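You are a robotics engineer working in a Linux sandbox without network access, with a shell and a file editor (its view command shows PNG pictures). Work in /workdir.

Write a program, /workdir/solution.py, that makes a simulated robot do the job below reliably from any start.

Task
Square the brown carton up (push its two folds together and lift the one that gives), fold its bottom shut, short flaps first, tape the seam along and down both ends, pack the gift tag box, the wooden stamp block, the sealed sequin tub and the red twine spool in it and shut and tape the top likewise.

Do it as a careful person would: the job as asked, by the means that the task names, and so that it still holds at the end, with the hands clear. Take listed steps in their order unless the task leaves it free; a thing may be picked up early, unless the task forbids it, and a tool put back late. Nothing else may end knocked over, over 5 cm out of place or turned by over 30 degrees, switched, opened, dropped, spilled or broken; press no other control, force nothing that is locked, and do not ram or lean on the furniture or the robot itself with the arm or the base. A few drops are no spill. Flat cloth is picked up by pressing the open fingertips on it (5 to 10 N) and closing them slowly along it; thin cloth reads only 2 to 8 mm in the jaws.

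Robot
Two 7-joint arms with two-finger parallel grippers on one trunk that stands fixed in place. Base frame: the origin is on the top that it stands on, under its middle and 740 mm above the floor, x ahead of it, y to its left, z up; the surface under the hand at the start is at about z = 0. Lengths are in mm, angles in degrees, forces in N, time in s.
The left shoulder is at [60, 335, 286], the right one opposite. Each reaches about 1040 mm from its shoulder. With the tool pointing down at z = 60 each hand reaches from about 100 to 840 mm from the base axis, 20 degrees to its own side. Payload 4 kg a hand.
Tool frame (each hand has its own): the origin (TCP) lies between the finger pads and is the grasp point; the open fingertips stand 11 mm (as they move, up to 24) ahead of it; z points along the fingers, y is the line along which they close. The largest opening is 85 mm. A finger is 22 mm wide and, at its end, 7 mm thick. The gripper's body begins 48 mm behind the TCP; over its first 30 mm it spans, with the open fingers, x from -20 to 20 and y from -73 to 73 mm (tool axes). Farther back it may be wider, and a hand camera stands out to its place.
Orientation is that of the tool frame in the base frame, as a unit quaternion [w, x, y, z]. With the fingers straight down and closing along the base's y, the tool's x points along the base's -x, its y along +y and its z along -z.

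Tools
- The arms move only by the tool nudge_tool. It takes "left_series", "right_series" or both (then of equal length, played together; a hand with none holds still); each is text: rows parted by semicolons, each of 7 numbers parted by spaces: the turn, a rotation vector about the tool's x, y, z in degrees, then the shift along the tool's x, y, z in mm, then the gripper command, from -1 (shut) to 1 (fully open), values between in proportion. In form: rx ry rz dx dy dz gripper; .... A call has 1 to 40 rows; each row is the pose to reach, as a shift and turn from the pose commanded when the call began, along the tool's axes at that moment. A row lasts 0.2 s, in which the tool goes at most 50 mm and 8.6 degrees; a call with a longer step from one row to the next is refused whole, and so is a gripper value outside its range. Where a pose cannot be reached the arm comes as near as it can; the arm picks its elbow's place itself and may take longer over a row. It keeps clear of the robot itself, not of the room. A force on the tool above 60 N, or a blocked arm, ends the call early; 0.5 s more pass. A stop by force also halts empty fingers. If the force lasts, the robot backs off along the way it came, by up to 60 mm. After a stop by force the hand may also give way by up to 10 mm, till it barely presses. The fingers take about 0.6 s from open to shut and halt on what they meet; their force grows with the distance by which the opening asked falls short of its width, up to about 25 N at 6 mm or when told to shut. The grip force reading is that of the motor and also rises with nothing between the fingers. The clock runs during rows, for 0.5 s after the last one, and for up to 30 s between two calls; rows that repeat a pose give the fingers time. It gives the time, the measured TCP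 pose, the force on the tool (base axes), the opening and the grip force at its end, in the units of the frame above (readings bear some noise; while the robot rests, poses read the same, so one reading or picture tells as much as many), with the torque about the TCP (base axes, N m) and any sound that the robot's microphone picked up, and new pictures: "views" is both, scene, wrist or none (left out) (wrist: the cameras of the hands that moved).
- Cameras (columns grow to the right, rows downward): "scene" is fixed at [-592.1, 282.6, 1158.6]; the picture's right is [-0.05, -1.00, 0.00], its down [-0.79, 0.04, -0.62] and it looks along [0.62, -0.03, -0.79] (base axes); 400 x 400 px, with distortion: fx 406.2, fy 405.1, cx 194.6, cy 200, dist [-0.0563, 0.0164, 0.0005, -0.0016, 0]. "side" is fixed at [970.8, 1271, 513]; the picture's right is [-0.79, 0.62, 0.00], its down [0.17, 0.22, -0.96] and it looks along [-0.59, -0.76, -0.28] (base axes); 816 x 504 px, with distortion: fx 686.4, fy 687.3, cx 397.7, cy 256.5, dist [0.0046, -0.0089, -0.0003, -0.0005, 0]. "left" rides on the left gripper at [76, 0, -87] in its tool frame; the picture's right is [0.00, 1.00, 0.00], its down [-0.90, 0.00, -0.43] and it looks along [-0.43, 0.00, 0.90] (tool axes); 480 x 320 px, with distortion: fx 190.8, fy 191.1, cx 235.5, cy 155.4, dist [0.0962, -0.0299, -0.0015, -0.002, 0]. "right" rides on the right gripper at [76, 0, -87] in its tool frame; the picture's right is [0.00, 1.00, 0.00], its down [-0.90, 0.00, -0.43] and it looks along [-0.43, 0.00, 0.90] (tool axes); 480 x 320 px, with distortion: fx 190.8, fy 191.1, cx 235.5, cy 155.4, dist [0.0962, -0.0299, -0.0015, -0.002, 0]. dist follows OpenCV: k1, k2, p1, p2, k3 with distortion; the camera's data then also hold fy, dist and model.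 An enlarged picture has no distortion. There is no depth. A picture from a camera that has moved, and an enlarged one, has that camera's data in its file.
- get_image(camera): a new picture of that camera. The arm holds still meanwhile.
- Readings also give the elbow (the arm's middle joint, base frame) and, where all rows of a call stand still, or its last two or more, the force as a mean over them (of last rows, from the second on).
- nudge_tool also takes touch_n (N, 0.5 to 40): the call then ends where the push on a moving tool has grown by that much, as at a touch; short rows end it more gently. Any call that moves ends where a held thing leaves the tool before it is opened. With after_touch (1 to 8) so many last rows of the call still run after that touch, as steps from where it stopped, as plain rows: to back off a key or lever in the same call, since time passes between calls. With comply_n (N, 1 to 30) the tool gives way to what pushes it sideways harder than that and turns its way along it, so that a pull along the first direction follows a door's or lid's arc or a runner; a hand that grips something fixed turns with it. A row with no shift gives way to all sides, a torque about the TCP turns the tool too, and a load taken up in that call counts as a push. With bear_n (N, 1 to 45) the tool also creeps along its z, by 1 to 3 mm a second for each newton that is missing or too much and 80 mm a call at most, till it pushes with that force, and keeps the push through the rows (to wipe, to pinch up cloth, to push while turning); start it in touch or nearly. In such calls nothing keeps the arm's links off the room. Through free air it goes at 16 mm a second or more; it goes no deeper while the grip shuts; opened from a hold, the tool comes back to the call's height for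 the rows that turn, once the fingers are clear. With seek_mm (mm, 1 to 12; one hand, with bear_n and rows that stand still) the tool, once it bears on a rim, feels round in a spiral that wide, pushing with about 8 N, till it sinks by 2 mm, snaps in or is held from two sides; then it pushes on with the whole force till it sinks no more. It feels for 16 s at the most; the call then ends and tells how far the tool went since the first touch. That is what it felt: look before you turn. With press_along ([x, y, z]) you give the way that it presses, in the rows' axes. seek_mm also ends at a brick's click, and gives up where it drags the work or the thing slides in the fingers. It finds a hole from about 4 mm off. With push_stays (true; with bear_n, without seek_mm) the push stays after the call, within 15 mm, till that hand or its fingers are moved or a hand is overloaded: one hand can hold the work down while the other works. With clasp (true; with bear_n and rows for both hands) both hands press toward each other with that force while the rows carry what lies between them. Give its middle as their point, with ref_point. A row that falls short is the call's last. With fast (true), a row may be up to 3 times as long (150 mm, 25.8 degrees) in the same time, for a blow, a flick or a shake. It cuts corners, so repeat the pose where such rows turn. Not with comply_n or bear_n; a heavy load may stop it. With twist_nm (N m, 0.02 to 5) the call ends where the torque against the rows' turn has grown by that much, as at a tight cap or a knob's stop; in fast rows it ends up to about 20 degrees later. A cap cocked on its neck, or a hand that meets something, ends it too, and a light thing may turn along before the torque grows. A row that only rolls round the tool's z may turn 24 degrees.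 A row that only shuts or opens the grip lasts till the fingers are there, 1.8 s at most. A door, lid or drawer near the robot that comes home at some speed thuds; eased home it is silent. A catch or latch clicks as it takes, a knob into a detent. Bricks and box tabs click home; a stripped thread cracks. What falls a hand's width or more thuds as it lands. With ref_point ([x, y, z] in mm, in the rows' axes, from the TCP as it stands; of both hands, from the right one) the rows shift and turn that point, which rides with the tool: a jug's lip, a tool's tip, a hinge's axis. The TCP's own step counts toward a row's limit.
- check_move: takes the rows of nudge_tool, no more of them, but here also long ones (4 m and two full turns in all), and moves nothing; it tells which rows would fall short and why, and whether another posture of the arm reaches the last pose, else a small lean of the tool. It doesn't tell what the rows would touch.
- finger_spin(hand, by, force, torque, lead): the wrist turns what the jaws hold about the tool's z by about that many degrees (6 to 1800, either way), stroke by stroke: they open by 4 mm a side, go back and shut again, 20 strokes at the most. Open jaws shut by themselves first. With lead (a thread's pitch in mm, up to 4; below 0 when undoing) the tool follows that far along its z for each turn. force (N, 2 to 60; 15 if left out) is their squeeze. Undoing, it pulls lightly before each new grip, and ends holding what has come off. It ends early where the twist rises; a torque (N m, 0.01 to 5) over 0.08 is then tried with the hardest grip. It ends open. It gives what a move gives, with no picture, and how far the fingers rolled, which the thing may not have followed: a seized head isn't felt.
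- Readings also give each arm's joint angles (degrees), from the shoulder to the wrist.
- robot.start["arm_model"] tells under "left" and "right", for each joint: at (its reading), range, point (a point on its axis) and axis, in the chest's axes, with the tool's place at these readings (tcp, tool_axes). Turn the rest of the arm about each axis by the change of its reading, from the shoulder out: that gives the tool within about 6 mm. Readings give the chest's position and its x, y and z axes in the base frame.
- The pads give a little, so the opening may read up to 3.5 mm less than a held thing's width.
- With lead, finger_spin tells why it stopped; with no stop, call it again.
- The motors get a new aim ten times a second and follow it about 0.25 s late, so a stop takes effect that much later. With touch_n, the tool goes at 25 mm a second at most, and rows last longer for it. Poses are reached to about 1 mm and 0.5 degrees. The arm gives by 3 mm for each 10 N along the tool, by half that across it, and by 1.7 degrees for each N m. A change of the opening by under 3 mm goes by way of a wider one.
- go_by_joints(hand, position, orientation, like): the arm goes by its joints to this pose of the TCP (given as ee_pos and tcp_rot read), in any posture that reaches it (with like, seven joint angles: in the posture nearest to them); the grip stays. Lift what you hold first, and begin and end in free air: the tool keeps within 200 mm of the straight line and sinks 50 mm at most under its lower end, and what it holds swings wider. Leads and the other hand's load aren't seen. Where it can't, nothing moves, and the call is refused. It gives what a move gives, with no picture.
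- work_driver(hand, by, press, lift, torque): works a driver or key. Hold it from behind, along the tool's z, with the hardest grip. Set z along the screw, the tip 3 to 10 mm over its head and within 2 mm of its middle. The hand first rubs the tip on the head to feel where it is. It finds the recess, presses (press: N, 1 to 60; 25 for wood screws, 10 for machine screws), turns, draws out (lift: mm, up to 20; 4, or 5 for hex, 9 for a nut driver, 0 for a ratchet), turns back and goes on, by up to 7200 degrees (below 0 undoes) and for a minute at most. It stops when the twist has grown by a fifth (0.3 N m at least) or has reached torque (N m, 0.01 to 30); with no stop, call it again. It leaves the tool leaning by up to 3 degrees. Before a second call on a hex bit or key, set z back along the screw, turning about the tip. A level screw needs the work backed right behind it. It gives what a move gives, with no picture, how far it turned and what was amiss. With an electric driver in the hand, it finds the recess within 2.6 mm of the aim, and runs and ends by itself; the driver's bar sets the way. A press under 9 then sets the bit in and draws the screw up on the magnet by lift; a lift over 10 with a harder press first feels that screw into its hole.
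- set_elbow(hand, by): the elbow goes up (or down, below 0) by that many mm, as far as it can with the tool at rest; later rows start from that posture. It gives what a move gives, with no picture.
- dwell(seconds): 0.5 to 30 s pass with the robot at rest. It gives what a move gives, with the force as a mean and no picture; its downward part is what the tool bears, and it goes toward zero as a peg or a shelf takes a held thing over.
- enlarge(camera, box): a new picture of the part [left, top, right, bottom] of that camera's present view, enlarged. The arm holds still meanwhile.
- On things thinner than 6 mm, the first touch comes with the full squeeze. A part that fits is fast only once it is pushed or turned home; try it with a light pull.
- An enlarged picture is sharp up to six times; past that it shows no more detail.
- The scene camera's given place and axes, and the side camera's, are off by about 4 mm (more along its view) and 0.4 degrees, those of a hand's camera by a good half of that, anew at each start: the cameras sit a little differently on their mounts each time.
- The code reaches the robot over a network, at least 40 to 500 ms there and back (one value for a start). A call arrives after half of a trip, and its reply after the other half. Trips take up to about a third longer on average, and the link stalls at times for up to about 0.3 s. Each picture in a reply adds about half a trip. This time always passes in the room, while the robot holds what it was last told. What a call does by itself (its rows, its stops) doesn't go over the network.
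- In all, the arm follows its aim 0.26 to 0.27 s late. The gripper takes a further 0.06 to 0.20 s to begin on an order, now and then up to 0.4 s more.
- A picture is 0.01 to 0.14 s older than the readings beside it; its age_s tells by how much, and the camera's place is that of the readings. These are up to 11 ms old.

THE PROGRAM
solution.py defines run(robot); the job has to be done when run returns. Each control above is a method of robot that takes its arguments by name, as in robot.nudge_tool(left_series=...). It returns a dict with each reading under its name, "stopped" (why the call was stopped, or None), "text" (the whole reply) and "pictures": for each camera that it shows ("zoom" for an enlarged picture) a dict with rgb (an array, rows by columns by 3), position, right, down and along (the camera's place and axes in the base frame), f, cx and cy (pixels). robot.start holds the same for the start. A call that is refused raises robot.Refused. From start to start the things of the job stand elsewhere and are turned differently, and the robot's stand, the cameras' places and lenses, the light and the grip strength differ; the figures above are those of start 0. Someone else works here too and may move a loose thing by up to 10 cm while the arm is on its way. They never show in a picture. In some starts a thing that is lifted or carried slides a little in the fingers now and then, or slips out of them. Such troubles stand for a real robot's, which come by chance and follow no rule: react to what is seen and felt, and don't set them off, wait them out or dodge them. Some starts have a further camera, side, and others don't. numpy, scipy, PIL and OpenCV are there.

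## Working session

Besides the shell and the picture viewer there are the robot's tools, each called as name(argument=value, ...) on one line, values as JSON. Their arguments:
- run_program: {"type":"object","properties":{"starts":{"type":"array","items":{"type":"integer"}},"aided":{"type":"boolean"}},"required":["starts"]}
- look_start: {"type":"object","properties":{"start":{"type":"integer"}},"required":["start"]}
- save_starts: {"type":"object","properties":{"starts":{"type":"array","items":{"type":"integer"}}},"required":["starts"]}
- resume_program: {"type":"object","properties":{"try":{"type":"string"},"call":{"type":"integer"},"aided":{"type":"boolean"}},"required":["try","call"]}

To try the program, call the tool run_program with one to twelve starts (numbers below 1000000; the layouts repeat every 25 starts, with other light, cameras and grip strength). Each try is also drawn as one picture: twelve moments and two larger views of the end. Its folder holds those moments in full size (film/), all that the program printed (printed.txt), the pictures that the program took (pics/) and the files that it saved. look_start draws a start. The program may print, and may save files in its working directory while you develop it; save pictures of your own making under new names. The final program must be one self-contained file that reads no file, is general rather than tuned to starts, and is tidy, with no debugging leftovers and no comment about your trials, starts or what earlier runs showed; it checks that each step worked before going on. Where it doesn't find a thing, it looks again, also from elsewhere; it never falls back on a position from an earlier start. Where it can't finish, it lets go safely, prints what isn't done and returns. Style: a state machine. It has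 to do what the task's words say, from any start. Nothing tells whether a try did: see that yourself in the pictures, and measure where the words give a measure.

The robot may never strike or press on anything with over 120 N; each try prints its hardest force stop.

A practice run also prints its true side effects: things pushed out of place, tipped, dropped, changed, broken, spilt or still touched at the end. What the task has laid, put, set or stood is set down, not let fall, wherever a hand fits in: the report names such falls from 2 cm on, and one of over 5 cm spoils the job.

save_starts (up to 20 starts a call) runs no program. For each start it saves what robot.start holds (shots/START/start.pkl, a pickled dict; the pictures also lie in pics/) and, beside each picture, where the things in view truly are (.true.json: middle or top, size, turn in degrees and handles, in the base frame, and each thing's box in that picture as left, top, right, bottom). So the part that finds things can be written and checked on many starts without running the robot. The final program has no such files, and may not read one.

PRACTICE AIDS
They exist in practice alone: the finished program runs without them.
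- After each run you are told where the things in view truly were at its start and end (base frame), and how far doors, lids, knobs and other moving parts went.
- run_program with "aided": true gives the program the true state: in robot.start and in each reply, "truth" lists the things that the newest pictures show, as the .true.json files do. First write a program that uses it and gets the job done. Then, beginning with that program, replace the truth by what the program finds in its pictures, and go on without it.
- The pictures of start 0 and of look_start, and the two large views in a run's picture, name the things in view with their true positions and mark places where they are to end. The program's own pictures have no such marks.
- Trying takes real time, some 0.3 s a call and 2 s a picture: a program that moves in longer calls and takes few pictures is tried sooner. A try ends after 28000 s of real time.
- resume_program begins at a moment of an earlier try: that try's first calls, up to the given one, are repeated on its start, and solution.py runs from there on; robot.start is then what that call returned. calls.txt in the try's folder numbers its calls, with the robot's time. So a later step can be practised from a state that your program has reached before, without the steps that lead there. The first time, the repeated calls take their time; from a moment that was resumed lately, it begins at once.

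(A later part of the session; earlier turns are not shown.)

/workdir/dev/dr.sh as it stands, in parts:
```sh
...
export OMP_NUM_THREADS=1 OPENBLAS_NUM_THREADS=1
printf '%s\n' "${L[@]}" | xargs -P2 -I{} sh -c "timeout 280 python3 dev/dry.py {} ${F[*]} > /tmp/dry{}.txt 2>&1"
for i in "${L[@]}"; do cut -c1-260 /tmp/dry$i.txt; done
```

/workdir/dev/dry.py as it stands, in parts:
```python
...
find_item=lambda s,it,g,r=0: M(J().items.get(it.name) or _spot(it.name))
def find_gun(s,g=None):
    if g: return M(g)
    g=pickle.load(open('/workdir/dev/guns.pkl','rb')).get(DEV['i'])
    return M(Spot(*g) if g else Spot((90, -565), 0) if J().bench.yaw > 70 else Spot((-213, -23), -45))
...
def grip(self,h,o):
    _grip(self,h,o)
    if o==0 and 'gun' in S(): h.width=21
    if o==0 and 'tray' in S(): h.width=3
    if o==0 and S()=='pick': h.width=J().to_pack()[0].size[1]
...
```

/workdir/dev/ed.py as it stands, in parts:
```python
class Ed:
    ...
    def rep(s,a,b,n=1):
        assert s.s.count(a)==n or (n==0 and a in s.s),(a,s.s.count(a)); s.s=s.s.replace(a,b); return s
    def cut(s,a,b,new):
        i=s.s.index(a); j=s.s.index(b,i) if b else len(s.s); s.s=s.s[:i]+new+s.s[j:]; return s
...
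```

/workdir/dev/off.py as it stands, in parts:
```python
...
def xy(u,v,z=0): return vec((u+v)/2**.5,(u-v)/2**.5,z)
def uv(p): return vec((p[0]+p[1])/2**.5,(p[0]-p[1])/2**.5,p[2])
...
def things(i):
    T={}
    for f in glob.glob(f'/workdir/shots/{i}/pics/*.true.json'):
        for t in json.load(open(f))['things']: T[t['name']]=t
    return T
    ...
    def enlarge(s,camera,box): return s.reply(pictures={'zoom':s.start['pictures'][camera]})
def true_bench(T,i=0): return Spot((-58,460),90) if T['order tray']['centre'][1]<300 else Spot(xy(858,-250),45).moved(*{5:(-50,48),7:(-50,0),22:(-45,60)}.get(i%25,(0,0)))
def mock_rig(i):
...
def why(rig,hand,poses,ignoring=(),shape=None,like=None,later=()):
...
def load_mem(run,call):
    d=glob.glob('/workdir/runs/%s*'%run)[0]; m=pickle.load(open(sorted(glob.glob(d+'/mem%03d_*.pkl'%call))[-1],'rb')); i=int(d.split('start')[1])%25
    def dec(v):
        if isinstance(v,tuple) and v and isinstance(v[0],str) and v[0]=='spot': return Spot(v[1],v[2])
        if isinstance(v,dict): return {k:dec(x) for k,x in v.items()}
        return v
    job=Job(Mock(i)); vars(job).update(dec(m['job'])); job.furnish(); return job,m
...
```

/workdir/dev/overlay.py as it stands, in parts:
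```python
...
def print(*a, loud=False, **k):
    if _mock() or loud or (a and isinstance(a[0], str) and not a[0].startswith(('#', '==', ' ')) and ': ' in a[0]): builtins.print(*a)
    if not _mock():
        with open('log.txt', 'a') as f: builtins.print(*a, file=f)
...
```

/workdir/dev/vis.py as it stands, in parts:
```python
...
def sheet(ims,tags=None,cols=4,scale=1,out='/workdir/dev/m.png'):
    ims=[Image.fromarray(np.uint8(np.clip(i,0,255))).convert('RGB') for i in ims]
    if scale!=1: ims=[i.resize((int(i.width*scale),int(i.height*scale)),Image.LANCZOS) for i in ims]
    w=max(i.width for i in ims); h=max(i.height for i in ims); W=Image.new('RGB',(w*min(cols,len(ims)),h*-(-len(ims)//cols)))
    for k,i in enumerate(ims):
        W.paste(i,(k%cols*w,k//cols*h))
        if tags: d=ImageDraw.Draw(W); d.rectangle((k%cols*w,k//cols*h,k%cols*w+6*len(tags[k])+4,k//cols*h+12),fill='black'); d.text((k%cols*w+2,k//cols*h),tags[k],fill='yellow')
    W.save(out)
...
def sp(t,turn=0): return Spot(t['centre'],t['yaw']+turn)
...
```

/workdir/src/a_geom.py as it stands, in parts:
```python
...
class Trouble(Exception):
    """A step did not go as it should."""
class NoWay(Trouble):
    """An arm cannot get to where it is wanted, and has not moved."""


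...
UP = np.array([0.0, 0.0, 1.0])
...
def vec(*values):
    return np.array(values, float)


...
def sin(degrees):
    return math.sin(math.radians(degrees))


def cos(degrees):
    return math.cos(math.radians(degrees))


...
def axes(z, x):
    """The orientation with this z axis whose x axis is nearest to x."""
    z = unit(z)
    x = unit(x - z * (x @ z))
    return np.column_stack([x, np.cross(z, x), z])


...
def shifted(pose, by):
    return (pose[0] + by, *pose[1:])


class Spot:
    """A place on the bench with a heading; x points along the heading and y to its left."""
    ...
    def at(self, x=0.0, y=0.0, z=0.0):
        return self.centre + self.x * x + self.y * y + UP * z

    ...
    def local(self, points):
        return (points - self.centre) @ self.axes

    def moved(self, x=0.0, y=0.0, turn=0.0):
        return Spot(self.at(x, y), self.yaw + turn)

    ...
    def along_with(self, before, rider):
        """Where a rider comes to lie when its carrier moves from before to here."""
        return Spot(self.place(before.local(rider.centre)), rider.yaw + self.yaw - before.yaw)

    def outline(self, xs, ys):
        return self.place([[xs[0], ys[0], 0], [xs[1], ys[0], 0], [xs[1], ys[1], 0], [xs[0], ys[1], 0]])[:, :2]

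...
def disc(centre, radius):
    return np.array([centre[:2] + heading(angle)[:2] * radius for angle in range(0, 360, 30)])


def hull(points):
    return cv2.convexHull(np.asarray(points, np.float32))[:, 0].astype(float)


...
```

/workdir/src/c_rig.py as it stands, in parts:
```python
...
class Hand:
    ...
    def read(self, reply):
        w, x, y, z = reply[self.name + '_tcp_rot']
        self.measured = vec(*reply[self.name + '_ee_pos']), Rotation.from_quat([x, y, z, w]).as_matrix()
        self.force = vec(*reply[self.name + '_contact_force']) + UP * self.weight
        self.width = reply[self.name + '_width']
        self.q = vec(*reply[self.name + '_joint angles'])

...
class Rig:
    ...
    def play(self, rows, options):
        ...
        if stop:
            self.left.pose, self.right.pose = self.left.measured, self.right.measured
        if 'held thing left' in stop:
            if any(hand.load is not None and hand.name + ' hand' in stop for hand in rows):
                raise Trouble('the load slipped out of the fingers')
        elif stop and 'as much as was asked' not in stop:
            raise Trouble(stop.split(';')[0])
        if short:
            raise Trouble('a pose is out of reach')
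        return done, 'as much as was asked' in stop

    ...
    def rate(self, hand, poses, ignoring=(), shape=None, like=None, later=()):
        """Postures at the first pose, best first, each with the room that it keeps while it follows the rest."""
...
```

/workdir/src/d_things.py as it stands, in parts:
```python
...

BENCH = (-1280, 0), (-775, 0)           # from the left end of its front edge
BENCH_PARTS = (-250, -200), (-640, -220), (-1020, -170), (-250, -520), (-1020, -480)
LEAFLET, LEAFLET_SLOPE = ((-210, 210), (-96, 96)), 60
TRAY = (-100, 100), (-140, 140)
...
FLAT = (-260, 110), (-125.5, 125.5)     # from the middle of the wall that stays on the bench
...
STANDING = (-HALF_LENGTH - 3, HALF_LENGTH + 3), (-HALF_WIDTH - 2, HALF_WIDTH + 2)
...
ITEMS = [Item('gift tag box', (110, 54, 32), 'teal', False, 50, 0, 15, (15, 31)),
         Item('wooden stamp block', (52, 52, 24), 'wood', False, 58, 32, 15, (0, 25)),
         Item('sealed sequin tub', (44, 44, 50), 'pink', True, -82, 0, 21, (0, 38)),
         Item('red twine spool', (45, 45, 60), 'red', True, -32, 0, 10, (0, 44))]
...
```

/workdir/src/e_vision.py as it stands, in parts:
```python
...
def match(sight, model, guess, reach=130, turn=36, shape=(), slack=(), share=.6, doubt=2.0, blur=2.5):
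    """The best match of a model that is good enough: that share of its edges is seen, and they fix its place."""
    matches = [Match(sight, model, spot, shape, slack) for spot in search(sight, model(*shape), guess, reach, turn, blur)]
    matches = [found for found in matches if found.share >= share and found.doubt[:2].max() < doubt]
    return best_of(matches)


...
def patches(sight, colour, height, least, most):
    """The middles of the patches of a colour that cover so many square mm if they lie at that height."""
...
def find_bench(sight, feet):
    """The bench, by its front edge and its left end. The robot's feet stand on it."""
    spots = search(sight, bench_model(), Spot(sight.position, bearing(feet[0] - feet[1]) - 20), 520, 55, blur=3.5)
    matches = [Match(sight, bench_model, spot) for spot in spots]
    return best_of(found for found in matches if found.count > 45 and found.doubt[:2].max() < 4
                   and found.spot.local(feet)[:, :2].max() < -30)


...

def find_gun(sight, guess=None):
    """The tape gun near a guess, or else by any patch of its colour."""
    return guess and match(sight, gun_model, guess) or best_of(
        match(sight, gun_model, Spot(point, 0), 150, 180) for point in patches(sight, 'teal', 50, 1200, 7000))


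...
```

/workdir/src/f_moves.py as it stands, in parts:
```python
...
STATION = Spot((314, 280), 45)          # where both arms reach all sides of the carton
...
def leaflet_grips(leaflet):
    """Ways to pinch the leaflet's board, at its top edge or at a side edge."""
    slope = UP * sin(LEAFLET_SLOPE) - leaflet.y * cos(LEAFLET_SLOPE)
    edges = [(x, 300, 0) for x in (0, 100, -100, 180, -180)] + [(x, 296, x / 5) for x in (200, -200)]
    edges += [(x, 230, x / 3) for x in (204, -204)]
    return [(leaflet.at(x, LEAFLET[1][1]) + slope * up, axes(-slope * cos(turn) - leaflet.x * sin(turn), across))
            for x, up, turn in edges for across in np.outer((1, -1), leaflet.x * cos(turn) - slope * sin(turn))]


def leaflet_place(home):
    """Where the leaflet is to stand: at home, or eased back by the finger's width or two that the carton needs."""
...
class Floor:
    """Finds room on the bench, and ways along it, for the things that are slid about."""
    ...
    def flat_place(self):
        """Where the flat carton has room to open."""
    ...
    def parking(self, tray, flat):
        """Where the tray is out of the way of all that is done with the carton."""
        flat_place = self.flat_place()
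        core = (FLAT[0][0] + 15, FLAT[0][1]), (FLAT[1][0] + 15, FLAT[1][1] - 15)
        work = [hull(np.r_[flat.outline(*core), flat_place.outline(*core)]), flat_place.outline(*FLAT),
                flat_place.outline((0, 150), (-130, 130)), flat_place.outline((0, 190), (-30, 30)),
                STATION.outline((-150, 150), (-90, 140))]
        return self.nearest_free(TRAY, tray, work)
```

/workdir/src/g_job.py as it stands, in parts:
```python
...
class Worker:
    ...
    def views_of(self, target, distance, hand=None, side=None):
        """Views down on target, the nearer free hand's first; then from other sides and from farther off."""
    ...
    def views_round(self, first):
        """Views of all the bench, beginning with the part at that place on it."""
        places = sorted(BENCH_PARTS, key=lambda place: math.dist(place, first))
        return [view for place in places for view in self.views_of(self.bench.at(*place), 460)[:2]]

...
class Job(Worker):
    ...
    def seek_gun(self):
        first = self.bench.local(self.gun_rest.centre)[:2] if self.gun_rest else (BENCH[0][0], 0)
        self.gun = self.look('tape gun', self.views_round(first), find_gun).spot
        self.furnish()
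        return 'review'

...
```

View /workdir/dev/m.png

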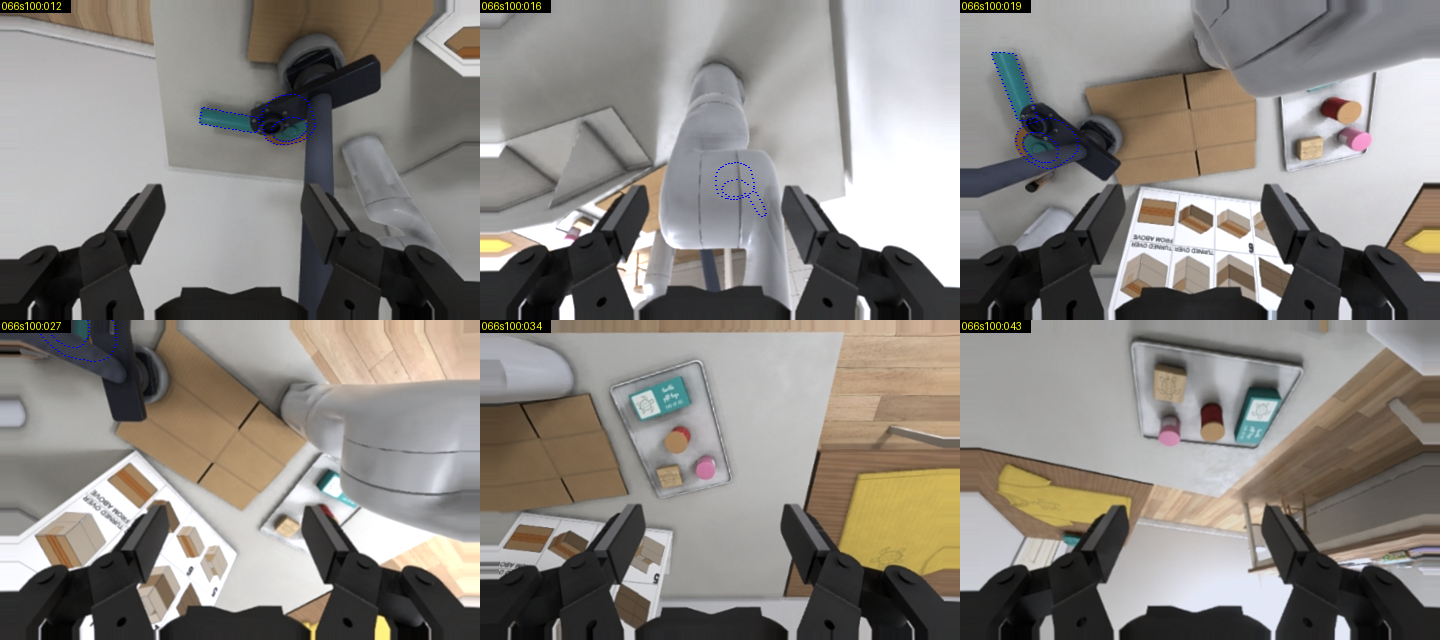

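```bash
cd /workdir; cat > /tmp/b.py <<'E'
exec(open('/workdir/dev/off.py').read())
for run in ('066_start104','066_start105'):
    f=sorted(glob.glob('/workdir/runs/%s/mem*_shift_leaflet.pkl'%run))[0]; job,m=load_mem(run,int(f.split('/')[-1][3:6]))
    leaflet,goal=job.leaflet,job.leaflet_goal; print(run,uv(leaflet.centre),leaflet.yaw,uv(goal.centre),goal.yaw)
    choices = [[(grip[0] - grip[1][:, 2] * 70, grip[1], 44), grip, end, shifted(end, end[1][:, 2] * -70)] for grip, end in zip(leaflet_grips(leaflet), leaflet_grips(goal))]
    for h in (job.right,job.left):
        print(h.name,[why(job.rig,h,c,('leaflet','other arm')).split('step')[0] for c in choices])
E
python3 /tmp/b.py
```

```text
066_start104 [171.8 218.4   0. ] 55.84646155179673 [171.8 218.4   0. ] 43.84646155179673
right ['-2 wall ball 16 ', '-0 wall ball 16 ', '-7 wall ball 16 ', '-6 wall ball 16 ', '-10 wall ball 16 ', '-12 wall ball 16 ', '-12 wall ball 16 ', '-12 wall ball 16 ', '-20 wall ball 16 ', '-24 wall ball 16 ', 'none', 'none', 'none', 'none', 'none', 'none', 'none', 'none']
left ['none', 'none', 'none', 'none', 'none', 'none', 'none', 'none', 'none', 'none', 'none', 'none', 'none', 'none', '4 joint 6 ', '3 joint 6 ', 'none', 'none']
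066_start105 [200.5 214.7   0. ] 52.06684022230765 [200.5 220.7   0. ] 44.06684022230765
right ['none', 'none', 'none', 'none', 'none', 'none', 'none', 'none', 'none', 'none', 'none', 'none', 'none', 'none', 'none', 'none', 'none', 'none']
left ['none', 'none', 'none', 'none', 'none', 'none', 'none', 'none', 'none', 'none', 'none', 'none', 'none', 'none', '-13 joint 6 ', '-13 joint 6 ', 'none', 'none']
```

```bash
cd /workdir; cat > /tmp/b.py <<'E'
exec(open('/workdir/dev/off.py').read())
def grips(leaflet,x,up,turn,tip=0):
    slope = UP * sin(LEAFLET_SLOPE) - leaflet.y * cos(LEAFLET_SLOPE); s2=UP * sin(LEAFLET_SLOPE+tip) - leaflet.y * cos(LEAFLET_SLOPE+tip)
    return [(leaflet.at(x, LEAFLET[1][1]) + slope * up, axes(-s2 * cos(turn) - leaflet.x * sin(turn), across)) for across in np.outer((1, -1), leaflet.x * cos(turn) - s2 * sin(turn))]
for run in ('066_start104','066_start105'):
    f=sorted(glob.glob('/workdir/runs/%s/mem*_shift_leaflet.pkl'%run))[0]; job,m=load_mem(run,int(f.split('/')[-1][3:6]))
    leaflet,goal=job.leaflet,job.leaflet_goal
    for h,opts in ((job.right,[(x,300,t) for x in (-180,-90,0,90,180) for t in (-40,-20,0,20,40)]),(job.left,[(x,up,t) for x,up in ((204,100),(204,160),(204,230),(200,296),(100,300),(-100,300)) for t in (-40,0,50,70,85)])):
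        out=[]
        for o in opts:
            ch=[[(g[0] - g[1][:, 2] * 45, g[1], 30), g, e, shifted(e, e[1][:, 2] * -45)] for g,e in zip(grips(leaflet,*o),grips(goal,*o))]
            r=max([x[1] for c in ch for x in job.rig.rate(h,c,('leaflet','other arm'))],default=-99)
            if r>-12: out.append((o,round(r)))
        print(run,h.name,out)
E
python3 /tmp/b.py
```

```text
066_start104 right [((-180, 300, 0), -7), ((-180, 300, 20), 15), ((-180, 300, 40), 18), ((-90, 300, -20), -3), ((-90, 300, 0), 3), ((-90, 300, 20), 17), ((-90, 300, 40), -8), ((0, 300, -40), 17), ((0, 300, -20), 13), ((0, 300, 0), 12), ((0, 300, 20), 11), ((90, 300, -40), 39), ((90, 300, -20), 23), ((90, 300, 0), 7), ((180, 300, -40), 50), ((180, 300, -20), 24), ((180, 300, 0), 1)]
066_start104 left [((204, 100, -40), 50), ((204, 100, 0), 50), ((204, 100, 50), 50), ((204, 100, 70), 44), ((204, 100, 85), 42), ((204, 160, -40), 50), ((204, 160, 0), 50), ((204, 160, 50), 32), ((204, 160, 70), 33), ((204, 160, 85), 39), ((204, 230, -40), 50), ((204, 230, 0), 24), ((204, 230, 50), 8), ((204, 230, 70), 19), ((204, 230, 85), 33), ((200, 296, -40), 30), ((200, 296, 70), 5), ((200, 296, 85), 28), ((100, 300, 50), 22), ((100, 300, 70), 50), ((100, 300, 85), 50), ((-100, 300, 50), 50), ((-100, 300, 70), 50), ((-100, 300, 85), 50)]
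066_start105 right [((90, 300, -40), -5), ((180, 300, -40), 7)]
066_start105 left [((204, 100, -40), 50), ((204, 100, 0), 50), ((204, 100, 50), 40), ((204, 100, 70), 31), ((204, 100, 85), 28), ((204, 160, -40), 50), ((204, 160, 0), 32), ((204, 160, 50), 21), ((204, 160, 70), 20), ((204, 160, 85), 25), ((204, 230, -40), 42), ((204, 230, 0), -3), ((204, 230, 50), -5), ((204, 230, 70), 5), ((204, 230, 85), 19), ((200, 296, -40), 9), ((200, 296, 85), 13), ((100, 300, -40), -1), ((100, 300, 50), 11), ((100, 300, 70), 39), ((100, 300, 85), 50), ((-100, 300, 50), 27), ((-100, 300, 70), 50), ((-100, 300, 85), 50)]
```

```bash
cd /workdir; cat > /tmp/e.py <<'E'
exec(open('/workdir/dev/ed.py').read())
with Ed('src/f_moves.py') as e:
    e.cut("    edges = [(x, 300, 0) for x in (0, 100","    return [(leaflet.at(x, LEAFLET","""    edges = (0, 300, 0), (180, 300, -40), (-180, 300, 30), (204, 170, 80), (204, 230, 85), (-204, 170, -80)
""")
    e.rep("flat_place.outline((0, 190), (-30, 30))","flat_place.outline((0, camera), (-30, 30))")
    e.rep("        work = [hull(","        camera = np.clip(flat_place.local(STATION.at(280))[0], 190, 225)\n        work = [hull(")
with Ed('src/g_job.py') as e:
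    e.rep("(grip[0] - grip[1][:, 2] * 70, grip[1], 44), grip, end, shifted(end, end[1][:, 2] * -70)","(grip[0] - grip[1][:, 2] * 48, grip[1], 44), grip, end, shifted(end, end[1][:, 2] * -48)")
    e.rep("return [view for place in places for view in self.views_of(self.bench.at(*place), 460)[:2]]",
          "return [view for number, place in enumerate(places)\n                for view in self.views_of(self.bench.at(*place), 390)[:1 if number else 4]]")
    e.rep("self.views_round(first), find_gun).spot","self.views_round(first), lambda sight: find_gun(sight, share=.5)).spot")
with Ed('src/d_things.py') as e:
    e.rep("(-1020, -170)","(-1020, -90)"); e.rep("BENCH = (-1280, 0), (-775, 0) ","BENCH = (-1280, 0), (-780, 0) ")
with Ed('src/e_vision.py') as e:
    e.rep("found.count > 45","found.count > 36")
    e.rep("def find_gun(sight, guess=None):","def find_gun(sight, guess=None, share=.6):")
    e.rep("""        match(sight, gun_model, Spot(point, 0), 150, 180) for point in patches(sight, 'teal', 50, 1200, 7000))""",
          """        match(sight, gun_model, Spot(point, 0), 150, 180, share=share)
        for point in patches(sight, 'teal', 50, 1200, 7000))""")
with Ed('src/c_rig.py') as e:
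    e.rep("raise Trouble('a pose is out of reach')","raise NoWay('a pose is out of reach')")
with Ed('src/a_geom.py') as e:
    e.rep("An arm cannot get to where it is wanted, and has not moved.","An arm cannot get to where it is wanted.")
with Ed('dev/off.py') as e:
    e.rep("xy(858,-250)","xy(860,-260)")
with Ed('dev/dry.py') as e:
    e.rep("def find_gun(s,g=None):","def find_gun(s,g=None,share=0):")
E
python3 /tmp/e.py; cat > /tmp/b.py <<'E'
exec(open('/workdir/dev/vis.py').read())
ims=[]
for i in range(25):
    T=things(i); bench=true_bench(T,i); leaf=leaflet_place(sp(T['carton leaflet'],180)); tray=sp(T['order tray'])
    c=T.get('brown carton'); it=T['brown carton inside top']; flat=sp(c,180) if c else sp(it,180).moved(0,-45)
    F=Floor(bench,leaf,[vec(60,335,0),vec(60,-335,0)]); fp=F.flat_place(); park=F.parking(tray,flat)
    im=np.full((210,290,3),255,np.uint8)
    def P(o,c): cv2.polylines(im,[np.int32((bench.local(np.c_[o,np.zeros(len(o))])[:,:2]+[1330,900])/4.8*[1,1])],True,c,1)
    P(bench.outline(*BENCH),(0,0,0)); P(leaf.outline(*LEAFLET),(120,120,120)); P(flat.outline(*FLAT),(230,200,150)); P(fp.outline(*FLAT),(160,90,0)); P(STATION.outline(*STANDING),(255,0,0)); P(tray.outline(*TRAY),(170,200,255)); P(park.outline(*TRAY),(0,0,255))
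    for p in F.posts: P(p,(0,0,0))
    for it in ITEMS: P(disc(park.along_with(tray,sp(T[it.name])).centre,20),(0,160,0))
    ims.append(im[:,::-1][::1])
sheet(ims,[str(i) for i in range(25)],5)
E
python3 /tmp/b.py
```

```text
Traceback (most recent call last):
  File "/tmp/b.py", line 5, in <module>
    c=T.get('brown carton'); it=T['brown carton inside top']; flat=sp(c,180) if c else sp(it,180).moved(0,-45)
                                ~^^^^^^^^^^^^^^^^^^^^^^^^^^^
KeyError: 'brown carton inside top'
```

View /workdir/dev/m.png

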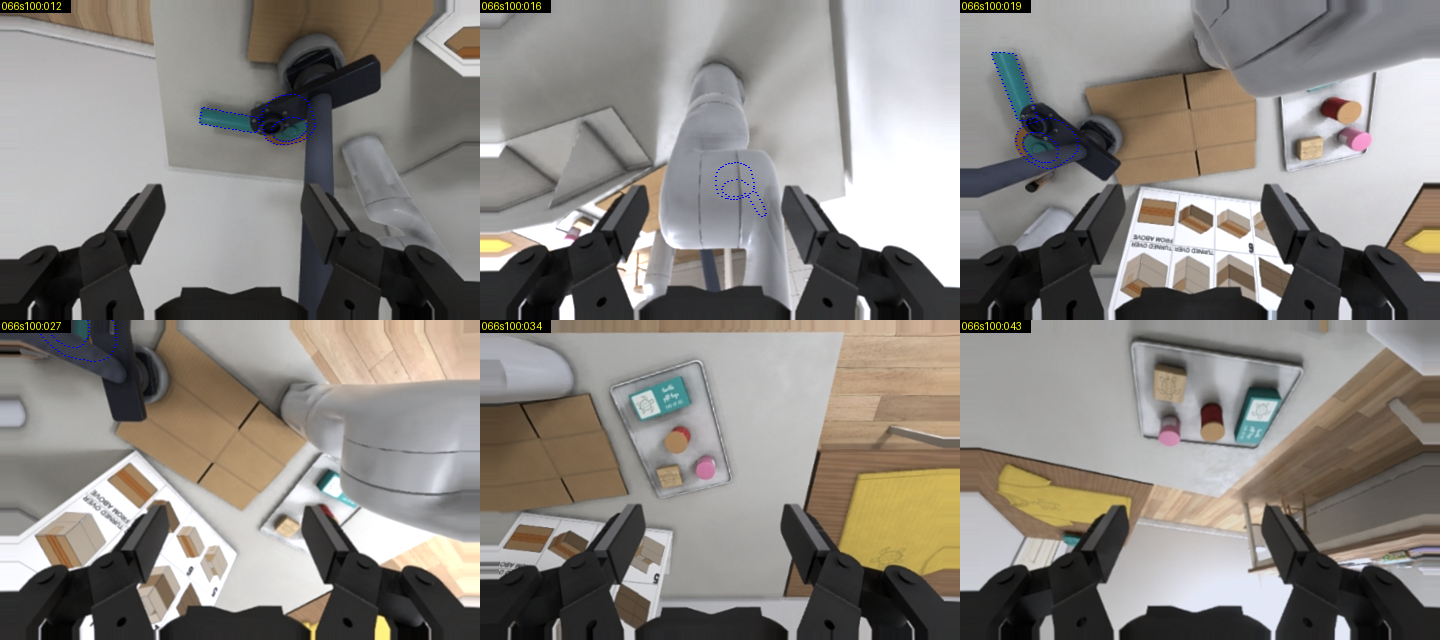

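```bash
cd /workdir; sed -i "s/it=T\['brown carton inside top'\]/it=T.get('brown carton inside top')/" /tmp/b.py; python3 /tmp/b.py && cp /tmp/b.py dev/park.py
```

```text
(no output)
```

View /workdir/dev/m.png

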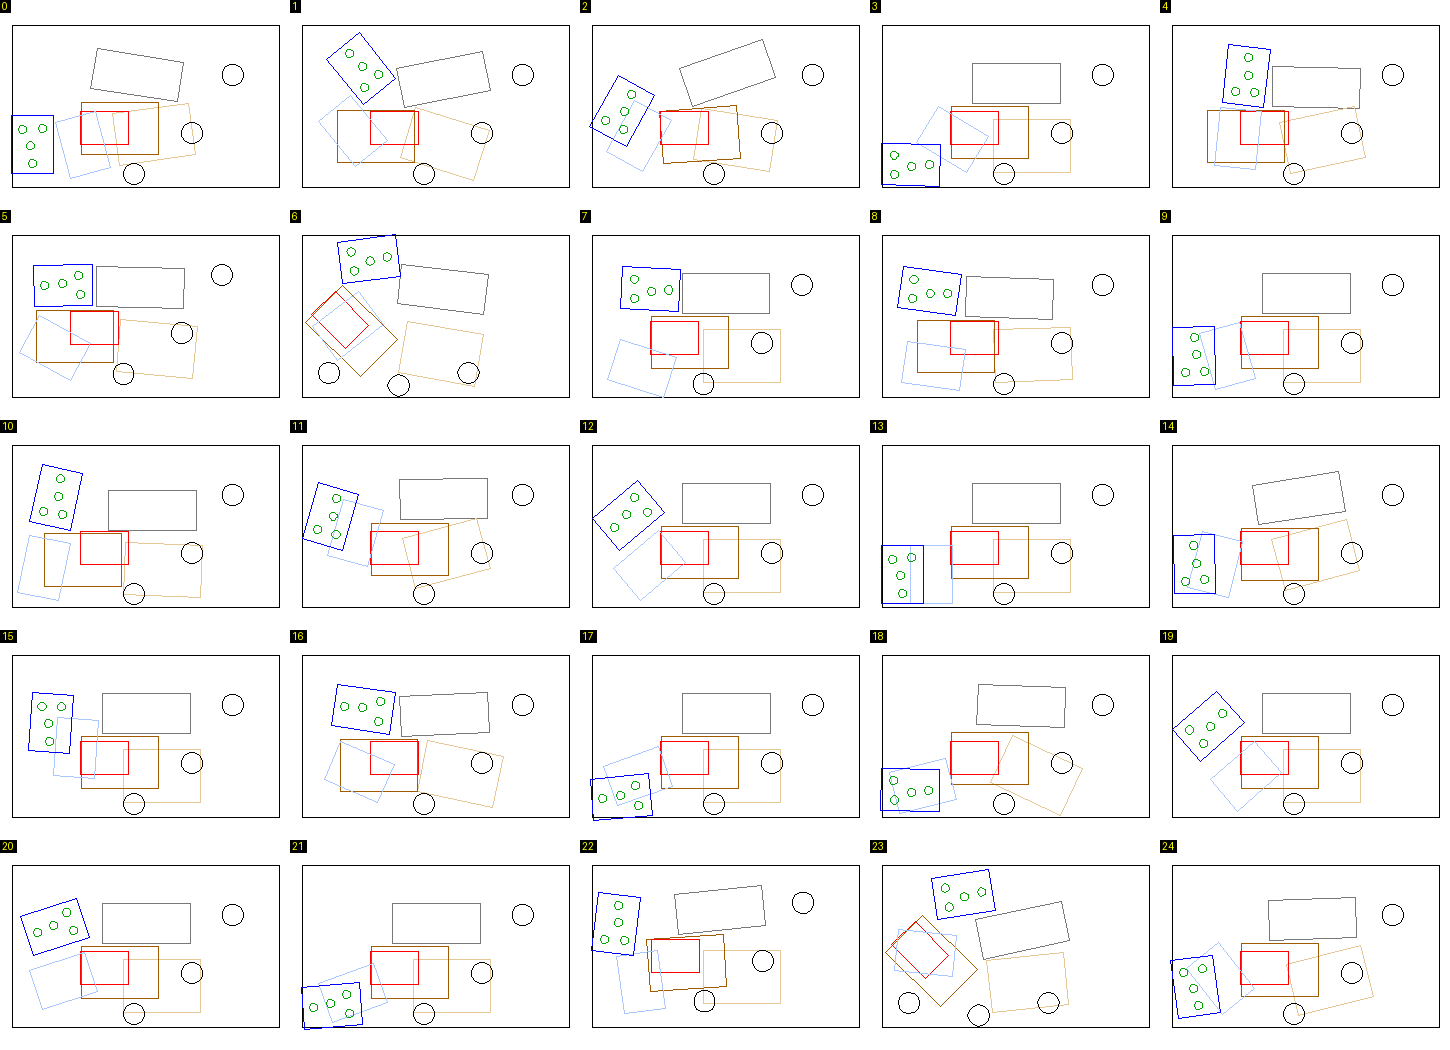

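```bash
cd /workdir; python3 dev/build.py tries=2
```

```text
(no output)
```

run_program(starts=[100,104,105,106,111,113], aided=true)

```text
start 100: the program ran to its end; ended at 261 s after 102 calls; force stops 1, the hardest at 82 N; side effects: order tray was pushed out of place; order box back is still touched; order box back bottom is still touched; order box back top is still touched; order box right bottom is still touched; picture: runs/067_start100/film.png
truly, at the start (base frame, mm): brown carton middle [171.0, 193.0, 2.0], turned -127.0 degrees; gift tag box middle [254.0, 456.0, 20.0], turned 63.0 degrees; brown carton inside top [135.0, 219.0, 79.0], turned -127.0 degrees; wooden stamp block middle [378.0, 331.0, 16.0], turned 56.0 degrees; sealed sequin tub middle [421.0, 414.0, 29.0], turned 60.0 degrees; red twine spool middle [332.0, 421.0, 34.0], turned -120.0 degrees; carton leaflet middle [384.0, -11.0, 133.0], turned -144.0 degrees; order tray middle [332.0, 410.0, 5.0], turned 60.0 degrees; brown carton back top flap middle [151.0, 19.0, 11.0], turned to 0.0 degrees (shut 90.0, open 0.0)
truly, at the end (base frame, mm): brown carton middle [257.0, 298.0, 2.0], turned -128.0 degrees; gift tag box middle [417.0, 671.0, 20.0], turned 47.0 degrees; brown carton inside top [222.0, 326.0, 79.0], turned -128.0 degrees; wooden stamp block middle [505.0, 518.0, 16.0], turned 40.0 degrees; sealed sequin tub middle [567.0, 587.0, 29.0], turned 44.0 degrees; red twine spool middle [485.0, 617.0, 34.0], turned -136.0 degrees; brown carton back wall middle [278.0, 325.0, 151.0], turned to 76.8 degrees (shut 90.0, open 0.0); brown carton back top flap middle [346.0, 272.0, 138.0], turned to 21.3 degrees (shut 90.0, open 0.0); brown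 carton back bottom flap middle [208.0, 380.0, 151.0], turned to 0.5 degrees (shut 90.0, open 0.0); brown carton left wall middle [337.0, 399.0, 76.0], turned to 103.2 degrees (shut 90.0, open 0.0); brown carton left top flap middle [404.0, 348.0, 76.0], turned to -2.5 degrees (shut 90.0, open 0.0); brown carton right wall middle [198.0, 224.0, 77.0], turned to 103.2 degrees (shut 90.0, open 0.0); brown carton right top flap middle [265.0, 171.0, 77.0], turned to -0.0 degrees (shut 90.0, open 0.0); brown carton front top flap middle [327.0, 243.0, 2.0], turned to 0.2 degrees (shut 90.0, open 0.0); brown carton left bottom flap middle [270.0, 452.0, 76.0], turned to 0.0 degrees (shut 90.0, open 0.0); brown carton right bottom flap middle [131.0, 276.0, 77.0], turned to -0.2 degrees (shut 90.0, open 0.0)
truly, parts that move: brown carton back top flap turns from 90 (shut) to 0 (open) degrees: 0 at the start, 0 to 21.6 on the way, 21.3 at the end; brown carton left top flap turns from 90 (shut) to 0 (open) degrees: 0 at the start, -2.5 to 0 on the way, -2.5 at the end; brown carton left wall turns from 90 (shut) to 0 (open) degrees: 2 at the start, 2 to 135.1 on the way, 103.2 at the end; brown carton front top flap turns from 90 (shut) to 0 (open) degrees: 0 at the start, 0 to 0.2 on the way, 0.2 at the end; brown carton back wall turns from 90 (shut) to 0 (open) degrees: 178 at the start, 45 to 178 on the way, 76.8 at the end; brown carton left bottom flap turns from 90 (shut) to 0 (open) degrees: 0 at the start, 0 to 0 on the way, 0 at the end; brown carton front bottom flap turns from 90 (shut) to 0 (open) degrees: 0 at the start, 0 to 0.2 on the way, 0.2 at the end; brown carton back bottom flap turns from 90 (shut) to 0 (open) degrees: 0 at the start, 0 to 0.5 on the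 way, 0.5 at the end
square_up: no free way for the right arm
place_flat: stopped in row 2 (right hand): the force on the tool passed its limit at 82 N (the readings are from after the stop)
== over at call 102, t 261 recover

start 104: the program ran to its end; ended at 1380 s after 528 calls; force stops 0; side effects: none; picture: runs/067_start104/film.png
truly, at the start (base frame, mm): brown carton middle [118.0, 186.0, 2.0], turned -123.0 degrees; gift tag box middle [426.0, 335.0, 20.0], turned -138.0 degrees; brown carton inside top [80.0, 210.0, 79.0], turned -123.0 degrees; wooden stamp block middle [354.0, 496.0, 16.0], turned -145.0 degrees; sealed sequin tub middle [285.0, 433.0, 29.0], turned -141.0 degrees; red twine spool middle [365.0, 395.0, 34.0], turned 39.0 degrees; carton leaflet middle [277.0, -33.0, 133.0], turned -124.0 degrees; order tray middle [370.0, 405.0, 5.0], turned -141.0 degrees; brown carton back top flap middle [110.0, 12.0, 11.0], turned to 0.0 degrees (shut 90.0, open 0.0)
truly, at the end (base frame, mm): brown carton middle [242.0, 158.0, 52.0], turned -138.0 degrees; gift tag box middle [224.0, 246.0, 23.0], turned -138.0 degrees; brown carton inside top [190.0, 215.0, 8.0], turned -138.0 degrees; wooden stamp block middle [230.0, 251.0, 51.0], turned 42.0 degrees; sealed sequin tub middle [128.0, 157.0, 32.0], turned -108.0 degrees; red twine spool middle [166.0, 193.0, 36.0], turned 41.0 degrees; brown carton left top flap middle [243.0, 261.0, 99.0], turned to 89.9 degrees (shut 90.0, open 0.0); order tray middle [373.0, 404.0, 5.0], turned -141.0 degrees; brown carton left wall middle [270.0, 288.0, 52.0], turned to 87.4 degrees (shut 90.0, open 0.0); carton leaflet middle [278.0, -35.0, 133.0], turned -135.0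 degrees; brown carton front top flap middle [216.0, 187.0, 103.0], turned to 90.3 degrees (shut 90.0, open 0.0); brown carton back top flap middle [159.0, 239.0, 103.0], turned to 90.1 degrees (shut 90.0, open 0.0); brown carton left bottom flap middle [243.0, 261.0, 5.0], turned to 89.7 degrees (shut 90.0, open 0.0); brown carton back wall middle [133.0, 267.0, 52.0], turned to 92.6 degrees (shut 90.0, open 0.0); brown carton right top flap middle [132.0, 164.0, 99.0], turned to 89.9 degrees (shut 90.0, open 0.0); brown carton front bottom flap middle [216.0, 187.0, 2.0], turned to 90.0 degrees (shut 90.0, open 0.0)
truly, parts that move: brown carton back top flap turns from 90 (shut) to 0 (open) degrees: 0 at the start, -2.5 to 90.3 on the way, 90.1 at the end; brown carton left top flap turns from 90 (shut) to 0 (open) degrees: 0 at the start, 0 to 113.6 on the way, 89.9 at the end; brown carton left wall turns from 90 (shut) to 0 (open) degrees: 2 at the start, 2 to 135.1 on the way, 87.4 at the end; brown carton front top flap turns from 90 (shut) to 0 (open) degrees: 0 at the start, 0 to 90.3 on the way, 90.3 at the end; brown carton left bottom flap turns from 90 (shut) to 0 (open) degrees: 0 at the start, 0 to 135.3 on the way, 89.7 at the end; brown carton back wall turns from 90 (shut) to 0 (open) degrees: 178 at the start, 45 to 178 on the way, 92.6 at the end; brown carton front bottom flap turns from 90 (shut) to 0 (open) degrees: 0 at the start, 0 to 90.3 on the way, 90 at the end; brown carton right bottom flap turns from 90 (shut) to 0 (open) degrees: -0 at the start, -0 to 130.4 on the way, 89.7 at the end
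clear_tray: the fingers land on something beside the rim
== over at call 528, t 1380 finish

start 105: the program ran to its end; ended at 1212 s after 522 calls; force stops 0; side effects: none; picture: runs/067_start105/film.png
truly, at the start (base frame, mm): brown carton middle [88.0, 186.0, 2.0], turned -140.0 degrees; gift tag box middle [466.0, 504.0, 20.0], turned -71.0 degrees; brown carton inside top [59.0, 220.0, 79.0], turned -140.0 degrees; wooden stamp block middle [291.0, 501.0, 16.0], turned -78.0 degrees; sealed sequin tub middle [321.0, 413.0, 29.0], turned -74.0 degrees; red twine spool middle [387.0, 471.0, 34.0], turned 106.0 degrees; order tray middle [380.0, 480.0, 5.0], turned -74.0 degrees; carton leaflet middle [293.0, -11.0, 133.0], turned -128.0 degrees
truly, at the end (base frame, mm): brown carton middle [273.0, 129.0, 52.0], turned -138.0 degrees; gift tag box middle [255.0, 218.0, 23.0], turned 42.0 degrees; brown carton inside top [222.0, 187.0, 8.0], turned -138.0 degrees; wooden stamp block middle [261.0, 219.0, 51.0], turned -138.0 degrees; sealed sequin tub middle [157.0, 127.0, 32.0], turned -43.0 degrees; red twine spool middle [198.0, 164.0, 36.0], turned 135.0 degrees; carton leaflet middle [298.0, -19.0, 133.0], turned -135.0 degrees; brown carton front top flap middle [247.0, 158.0, 103.0], turned to 90.3 degrees (shut 90.0, open 0.0); order tray middle [376.0, 475.0, 5.0], turned -74.0 degrees; brown carton left top flap middle [275.0, 232.0, 99.0], turned to 89.9 degrees (shut 90.0, open 0.0); brown carton back top flap middle [191.0, 211.0, 103.0], turned to 90.2 degrees (shut 90.0, open 0.0); brown carton left wall middle [303.0, 259.0, 52.0], turned to 87.4 degrees (shut 90.0, open 0.0); brown carton front bottom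 flap middle [247.0, 158.0, 2.0], turned to 90.0 degrees (shut 90.0, open 0.0); brown carton left bottom flap middle [275.0, 232.0, 5.0], turned to 89.7 degrees (shut 90.0, open 0.0); brown carton back wall middle [166.0, 239.0, 52.0], turned to 92.6 degrees (shut 90.0, open 0.0); brown carton right bottom flap middle [163.0, 136.0, 5.0], turned to 89.7 degrees (shut 90.0, open 0.0)
truly, parts that move: brown carton left wall turns from 90 (shut) to 0 (open) degrees: 2 at the start, 2 to 135.1 on the way, 87.4 at the end; brown carton left top flap turns from 90 (shut) to 0 (open) degrees: 0 at the start, 0 to 113.3 on the way, 89.9 at the end; brown carton front top flap turns from 90 (shut) to 0 (open) degrees: 0 at the start, -0.3 to 90.3 on the way, 90.3 at the end; brown carton left bottom flap turns from 90 (shut) to 0 (open) degrees: 0 at the start, 0 to 133.5 on the way, 89.7 at the end; brown carton back wall turns from 90 (shut) to 0 (open) degrees: 178 at the start, 45 to 178 on the way, 92.6 at the end; brown carton front bottom flap turns from 90 (shut) to 0 (open) degrees: 0 at the start, 0 to 90.3 on the way, 90 at the end; brown carton back top flap turns from 90 (shut) to 0 (open) degrees: 0 at the start, -3.8 to 90.3 on the way, 90.2 at the end; brown carton back bottom flap turns from 90 (shut) to 0 (open) degrees: 0 at the start, -0.1 to 90.3 on the way, 90 at the end
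== over at call 522, t 1211 finish

start 106: the program ran to its end; ended at 1360 s after 556 calls; force stops 0; side effects: none; picture: runs/067_start106/film.png
truly, at the start (base frame, mm): gift tag box middle [340.0, 172.0, 20.0], turned -140.0 degrees; brown carton inside top [121.0, -122.0, 79.0], turned -100.0 degrees; wooden stamp block middle [274.0, 335.0, 16.0], turned -147.0 degrees; sealed sequin tub middle [203.0, 275.0, 29.0], turned -143.0 degrees; red twine spool middle [281.0, 234.0, 34.0], turned 37.0 degrees; carton leaflet middle [461.0, -212.0, 133.0], turned -97.0 degrees; brown carton left top flap middle [255.0, -111.0, 8.0], turned to 0.0 degrees (shut 90.0, open 0.0); brown carton front top flap middle [252.0, -146.0, 2.0], turned to 0.0 degrees (shut 90.0, open 0.0); order tray middle [286.0, 244.0, 5.0], turned -143.0 degrees; brown carton back top flap middle [226.0, -293.0, 11.0], turned to 0.0 degrees (shut 90.0, open 0.0); brown carton left wall middle [171.0, -96.0, 8.0], turned to 2.0 degrees (shut 90.0, open 0.0); brown carton right top flap middle [215.0, -327.0, 4.0], turned to -0.0 degrees (shut 90.0, open 0.0); brown carton back wall middle [138.0, -278.0, 11.0], turned to 178.0 degrees (shut 90.0, open 0.0); brown carton right wall middle [132.0, -312.0, 4.0], turned to 2.0 degrees (shut 90.0, open 0.0)
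truly, at the end (base frame, mm): brown carton middle [243.0, -79.0, 52.0], turned -138.0 degrees; gift tag box middle [227.0, 11.0, 23.0], turned -138.0 degrees; brown carton inside top [192.0, -21.0, 8.0], turned -138.0 degrees; wooden stamp block middle [235.0, 13.0, 51.0], turned -138.0 degrees; sealed sequin tub middle [131.0, -79.0, 32.0], turned 162.0 degrees; red twine spool middle [169.0, -42.0, 36.0], turned -19.0 degrees; brown carton front top flap middle [218.0, -50.0, 103.0], turned to 90.3 degrees (shut 90.0, open 0.0); brown carton back top flap middle [162.0, 3.0, 103.0], turned to 90.2 degrees (shut 90.0, open 0.0); order tray middle [281.0, 237.0, 5.0], turned -143.0 degrees; brown carton right top flap middle [134.0, -72.0, 99.0], turned to 89.9 degrees (shut 90.0, open 0.0); brown carton left top flap middle [246.0, 24.0, 99.0], turned to 89.9 degrees (shut 90.0, open 0.0); brown carton left wall middle [273.0, 51.0, 52.0], turned to 87.4 degrees (shut 90.0, open 0.0); brown carton back wall middle [136.0, 32.0, 52.0], turned to 92.6 degrees (shut 90.0, open 0.0); brown carton right wall middle [106.0, -98.0, 52.0], turned to 87.4 degrees (shut 90.0, open 0.0); brown carton left bottom flap middle [246.0, 24.0, 5.0], turned to 89.7 degrees (shut 90.0, open 0.0); brown carton front bottom flap middle [218.0, -50.0, 2.0], turned to 90.0 degrees (shut 90.0, open 0.0)
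truly, parts that move: brown carton left top flap turns from 90 (shut) to 0 (open) degrees: 0 at the start, 0 to 112.7 on the way, 89.9 at the end; brown carton front top flap turns from 90 (shut) to 0 (open) degrees: 0 at the start, 0 to 90.3 on the way, 90.3 at the end; brown carton back top flap turns from 90 (shut) to 0 (open) degrees: 0 at the start, -2.7 to 90.3 on the way, 90.2 at the end; brown carton left wall turns from 90 (shut) to 0 (open) degrees: 2 at the start, 2 to 135.1 on the way, 87.4 at the end; brown carton right top flap turns from 90 (shut) to 0 (open) degrees: -0 at the start, -0 to 111.9 on the way, 89.9 at the end; brown carton back wall turns from 90 (shut) to 0 (open) degrees: 178 at the start, 45 to 178 on the way, 92.6 at the end; brown carton right wall turns from 90 (shut) to 0 (open) degrees: 2 at the start, 2 to 135 on the way, 87.4 at the end; brown carton left bottom flap turns from 90 (shut) to 0 (open) degrees: 0 at the start, 0 to 133 on the way, 89.7 at the end
== over at call 556, t 1360 finish

start 111: the program ran to its end; ended at 418 s after 178 calls; force stops 0; side effects: order tray was pushed out of place; picture: runs/067_start111/film.png
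truly, at the start (base frame, mm): brown carton middle [158.0, 187.0, 2.0], turned -120.0 degrees; gift tag box middle [540.0, 281.0, 20.0], turned -148.0 degrees; brown carton inside top [119.0, 209.0, 79.0], turned -120.0 degrees; wooden stamp block middle [498.0, 452.0, 16.0], turned -155.0 degrees; sealed sequin tub middle [419.0, 403.0, 29.0], turned -151.0 degrees; red twine spool middle [491.0, 351.0, 34.0], turned 29.0 degrees; carton leaflet middle [315.0, -55.0, 133.0], turned -134.0 degrees; order tray middle [497.0, 360.0, 5.0], turned -151.0 degrees; brown carton back top flap middle [161.0, 13.0, 11.0], turned to -0.0 degrees (shut 90.0, open 0.0)
truly, at the end (base frame, mm): brown carton middle [273.0, 320.0, 127.0], turned -137.0 degrees; gift tag box middle [680.0, 224.0, 20.0], turned -148.0 degrees; brown carton inside top [326.0, 264.0, 171.0], turned -137.0 degrees; wooden stamp block middle [637.0, 394.0, 16.0], turned -155.0 degrees; sealed sequin tub middle [558.0, 345.0, 29.0], turned -151.0 degrees; red twine spool middle [630.0, 293.0, 34.0], turned 29.0 degrees; brown carton back bottom flap middle [359.0, 232.0, 200.0], turned to 53.2 degrees (shut 90.0, open 0.0); brown carton right bottom flap middle [272.0, 215.0, 175.0], turned to 87.8 degrees (shut 90.0, open 0.0); brown carton right wall middle [245.0, 188.0, 127.0], turned to 90.8 degrees (shut 90.0, open 0.0); brown carton front bottom flap middle [294.0, 298.0, 200.0], turned to 52.3 degrees (shut 90.0, open 0.0); brown carton back wall middle [380.0, 210.0, 127.0], turned to 89.2 degrees (shut 90.0, open 0.0); brown carton left bottom flap middle [381.0, 315.0, 175.0], turned to 87.9 degrees (shut 90.0, open 0.0); teal tape gun middle [153.0, -35.0, 29.0], turned 54.0 degrees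; brown carton left wall middle [408.0, 341.0, 127.0], turned to 90.8 degrees (shut 90.0, open 0.0); brown carton right top flap middle [245.0, 188.0, 42.0], turned to 0.0 degrees (shut 90.0, open 0.0); carton leaflet middle [321.0, -59.0, 133.0], turned -133.0 degrees
truly, parts that move: brown carton back top flap turns from 90 (shut) to 0 (open) degrees: -0 at the start, -0 to 1.9 on the way, 1.8 at the end; brown carton left top flap turns from 90 (shut) to 0 (open) degrees: 0 at the start, 0 to 0 on the way, -0 at the end; brown carton left wall turns from 90 (shut) to 0 (open) degrees: 2 at the start, 2 to 135.1 on the way, 90.8 at the end; brown carton back wall turns from 90 (shut) to 0 (open) degrees: 178 at the start, 45 to 178 on the way, 89.2 at the end; brown carton left bottom flap turns from 90 (shut) to 0 (open) degrees: 0 at the start, 0 to 139.3 on the way, 87.9 at the end; brown carton front top flap turns from 90 (shut) to 0 (open) degrees: 0 at the start, -0.4 to 1 on the way, 0.8 at the end; brown carton front bottom flap turns from 90 (shut) to 0 (open) degrees: 0 at the start, 0 to 90.3 on the way, 52.3 at the end; brown carton back bottom flap turns from 90 (shut) to 0 (open) degrees: 0 at the start, 0 to 90.3 on the way, 53.2 at the end
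place_flat: no free way for the right arm
hold_seam: the load slipped out of the fingers
== over at call 178, t 418 recover

start 113: the program ran to its end; ended at 166 s after 64 calls; force stops 0; side effects: order tray was pushed out of place; picture: runs/067_start113/film.png
truly, at the start (base frame, mm): brown carton middle [113.0, 198.0, 2.0], turned -135.0 degrees; gift tag box middle [307.0, 579.0, 20.0], turned 48.0 degrees; brown carton inside top [82.0, 230.0, 79.0], turned -135.0 degrees; wooden stamp block middle [396.0, 427.0, 16.0], turned 41.0 degrees; sealed sequin tub middle [458.0, 497.0, 29.0], turned 45.0 degrees; red twine spool middle [375.0, 526.0, 34.0], turned -135.0 degrees; carton leaflet middle [325.0, -14.0, 133.0], turned -135.0 degrees; order tray middle [371.0, 515.0, 5.0], turned 45.0 degrees
truly, at the end (base frame, mm): brown carton middle [296.0, 290.0, 2.0], turned -136.0 degrees; gift tag box middle [399.0, 672.0, 20.0], turned 48.0 degrees; brown carton inside top [264.0, 322.0, 79.0], turned -136.0 degrees; wooden stamp block middle [488.0, 521.0, 16.0], turned 41.0 degrees; sealed sequin tub middle [550.0, 591.0, 29.0], turned 45.0 degrees; red twine spool middle [466.0, 620.0, 34.0], turned -135.0 degrees; brown carton left wall middle [321.0, 315.0, 8.0], turned to 2.0 degrees (shut 90.0, open 0.0); brown carton left bottom flap middle [261.0, 376.0, 8.0], turned to 0.0 degrees (shut 90.0, open 0.0); brown carton left top flap middle [380.0, 254.0, 8.0], turned to 0.0 degrees (shut 90.0, open 0.0); brown carton front bottom flap middle [233.0, 354.0, 2.0], turned to 0.1 degrees (shut 90.0, open 0.0); brown carton front top flap middle [358.0, 227.0, 2.0], turned to 0.1 degrees (shut 90.0, open 0.0);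 order tray middle [463.0, 609.0, 5.0], turned 45.0 degrees; brown carton back wall middle [188.0, 186.0, 11.0], turned to 178.0 degrees (shut 90.0, open 0.0); carton leaflet middle [325.0, -14.0, 133.0], turned -135.0 degrees; brown carton back bottom flap middle [126.0, 249.0, 11.0], turned to 0.0 degrees (shut 90.0, open 0.0); brown carton back top flap middle [250.0, 122.0, 11.0], turned to 0.0 degrees (shut 90.0, open 0.0)
truly, parts that move: brown carton left top flap turns from 90 (shut) to 0 (open) degrees: 0 at the start, 0 to 0 on the way, 0 at the end; brown carton left wall turns from 90 (shut) to 0 (open) degrees: 2 at the start, 2 to 2 on the way, 2 at the end; brown carton front top flap turns from 90 (shut) to 0 (open) degrees: 0 at the start, 0 to 0.1 on the way, 0.1 at the end; brown carton left bottom flap turns from 90 (shut) to 0 (open) degrees: 0 at the start, 0 to 0 on the way, 0 at the end; brown carton back top flap turns from 90 (shut) to 0 (open) degrees: 0 at the start, 0 to 0 on the way, 0 at the end; brown carton back wall turns from 90 (shut) to 0 (open) degrees: 178 at the start, 178 to 178 on the way, 178 at the end; brown carton front bottom flap turns from 90 (shut) to 0 (open) degrees: 0 at the start, 0 to 0.1 on the way, 0.1 at the end; brown carton back bottom flap turns from 90 (shut) to 0 (open) degrees: 0 at the start, 0 to 0 on the way, 0 at the end
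square_up: a pose is out of reach
square_up: go_by_joints was refused: it found no way there; nothing moved
== over at call 64, t 166 recover
```

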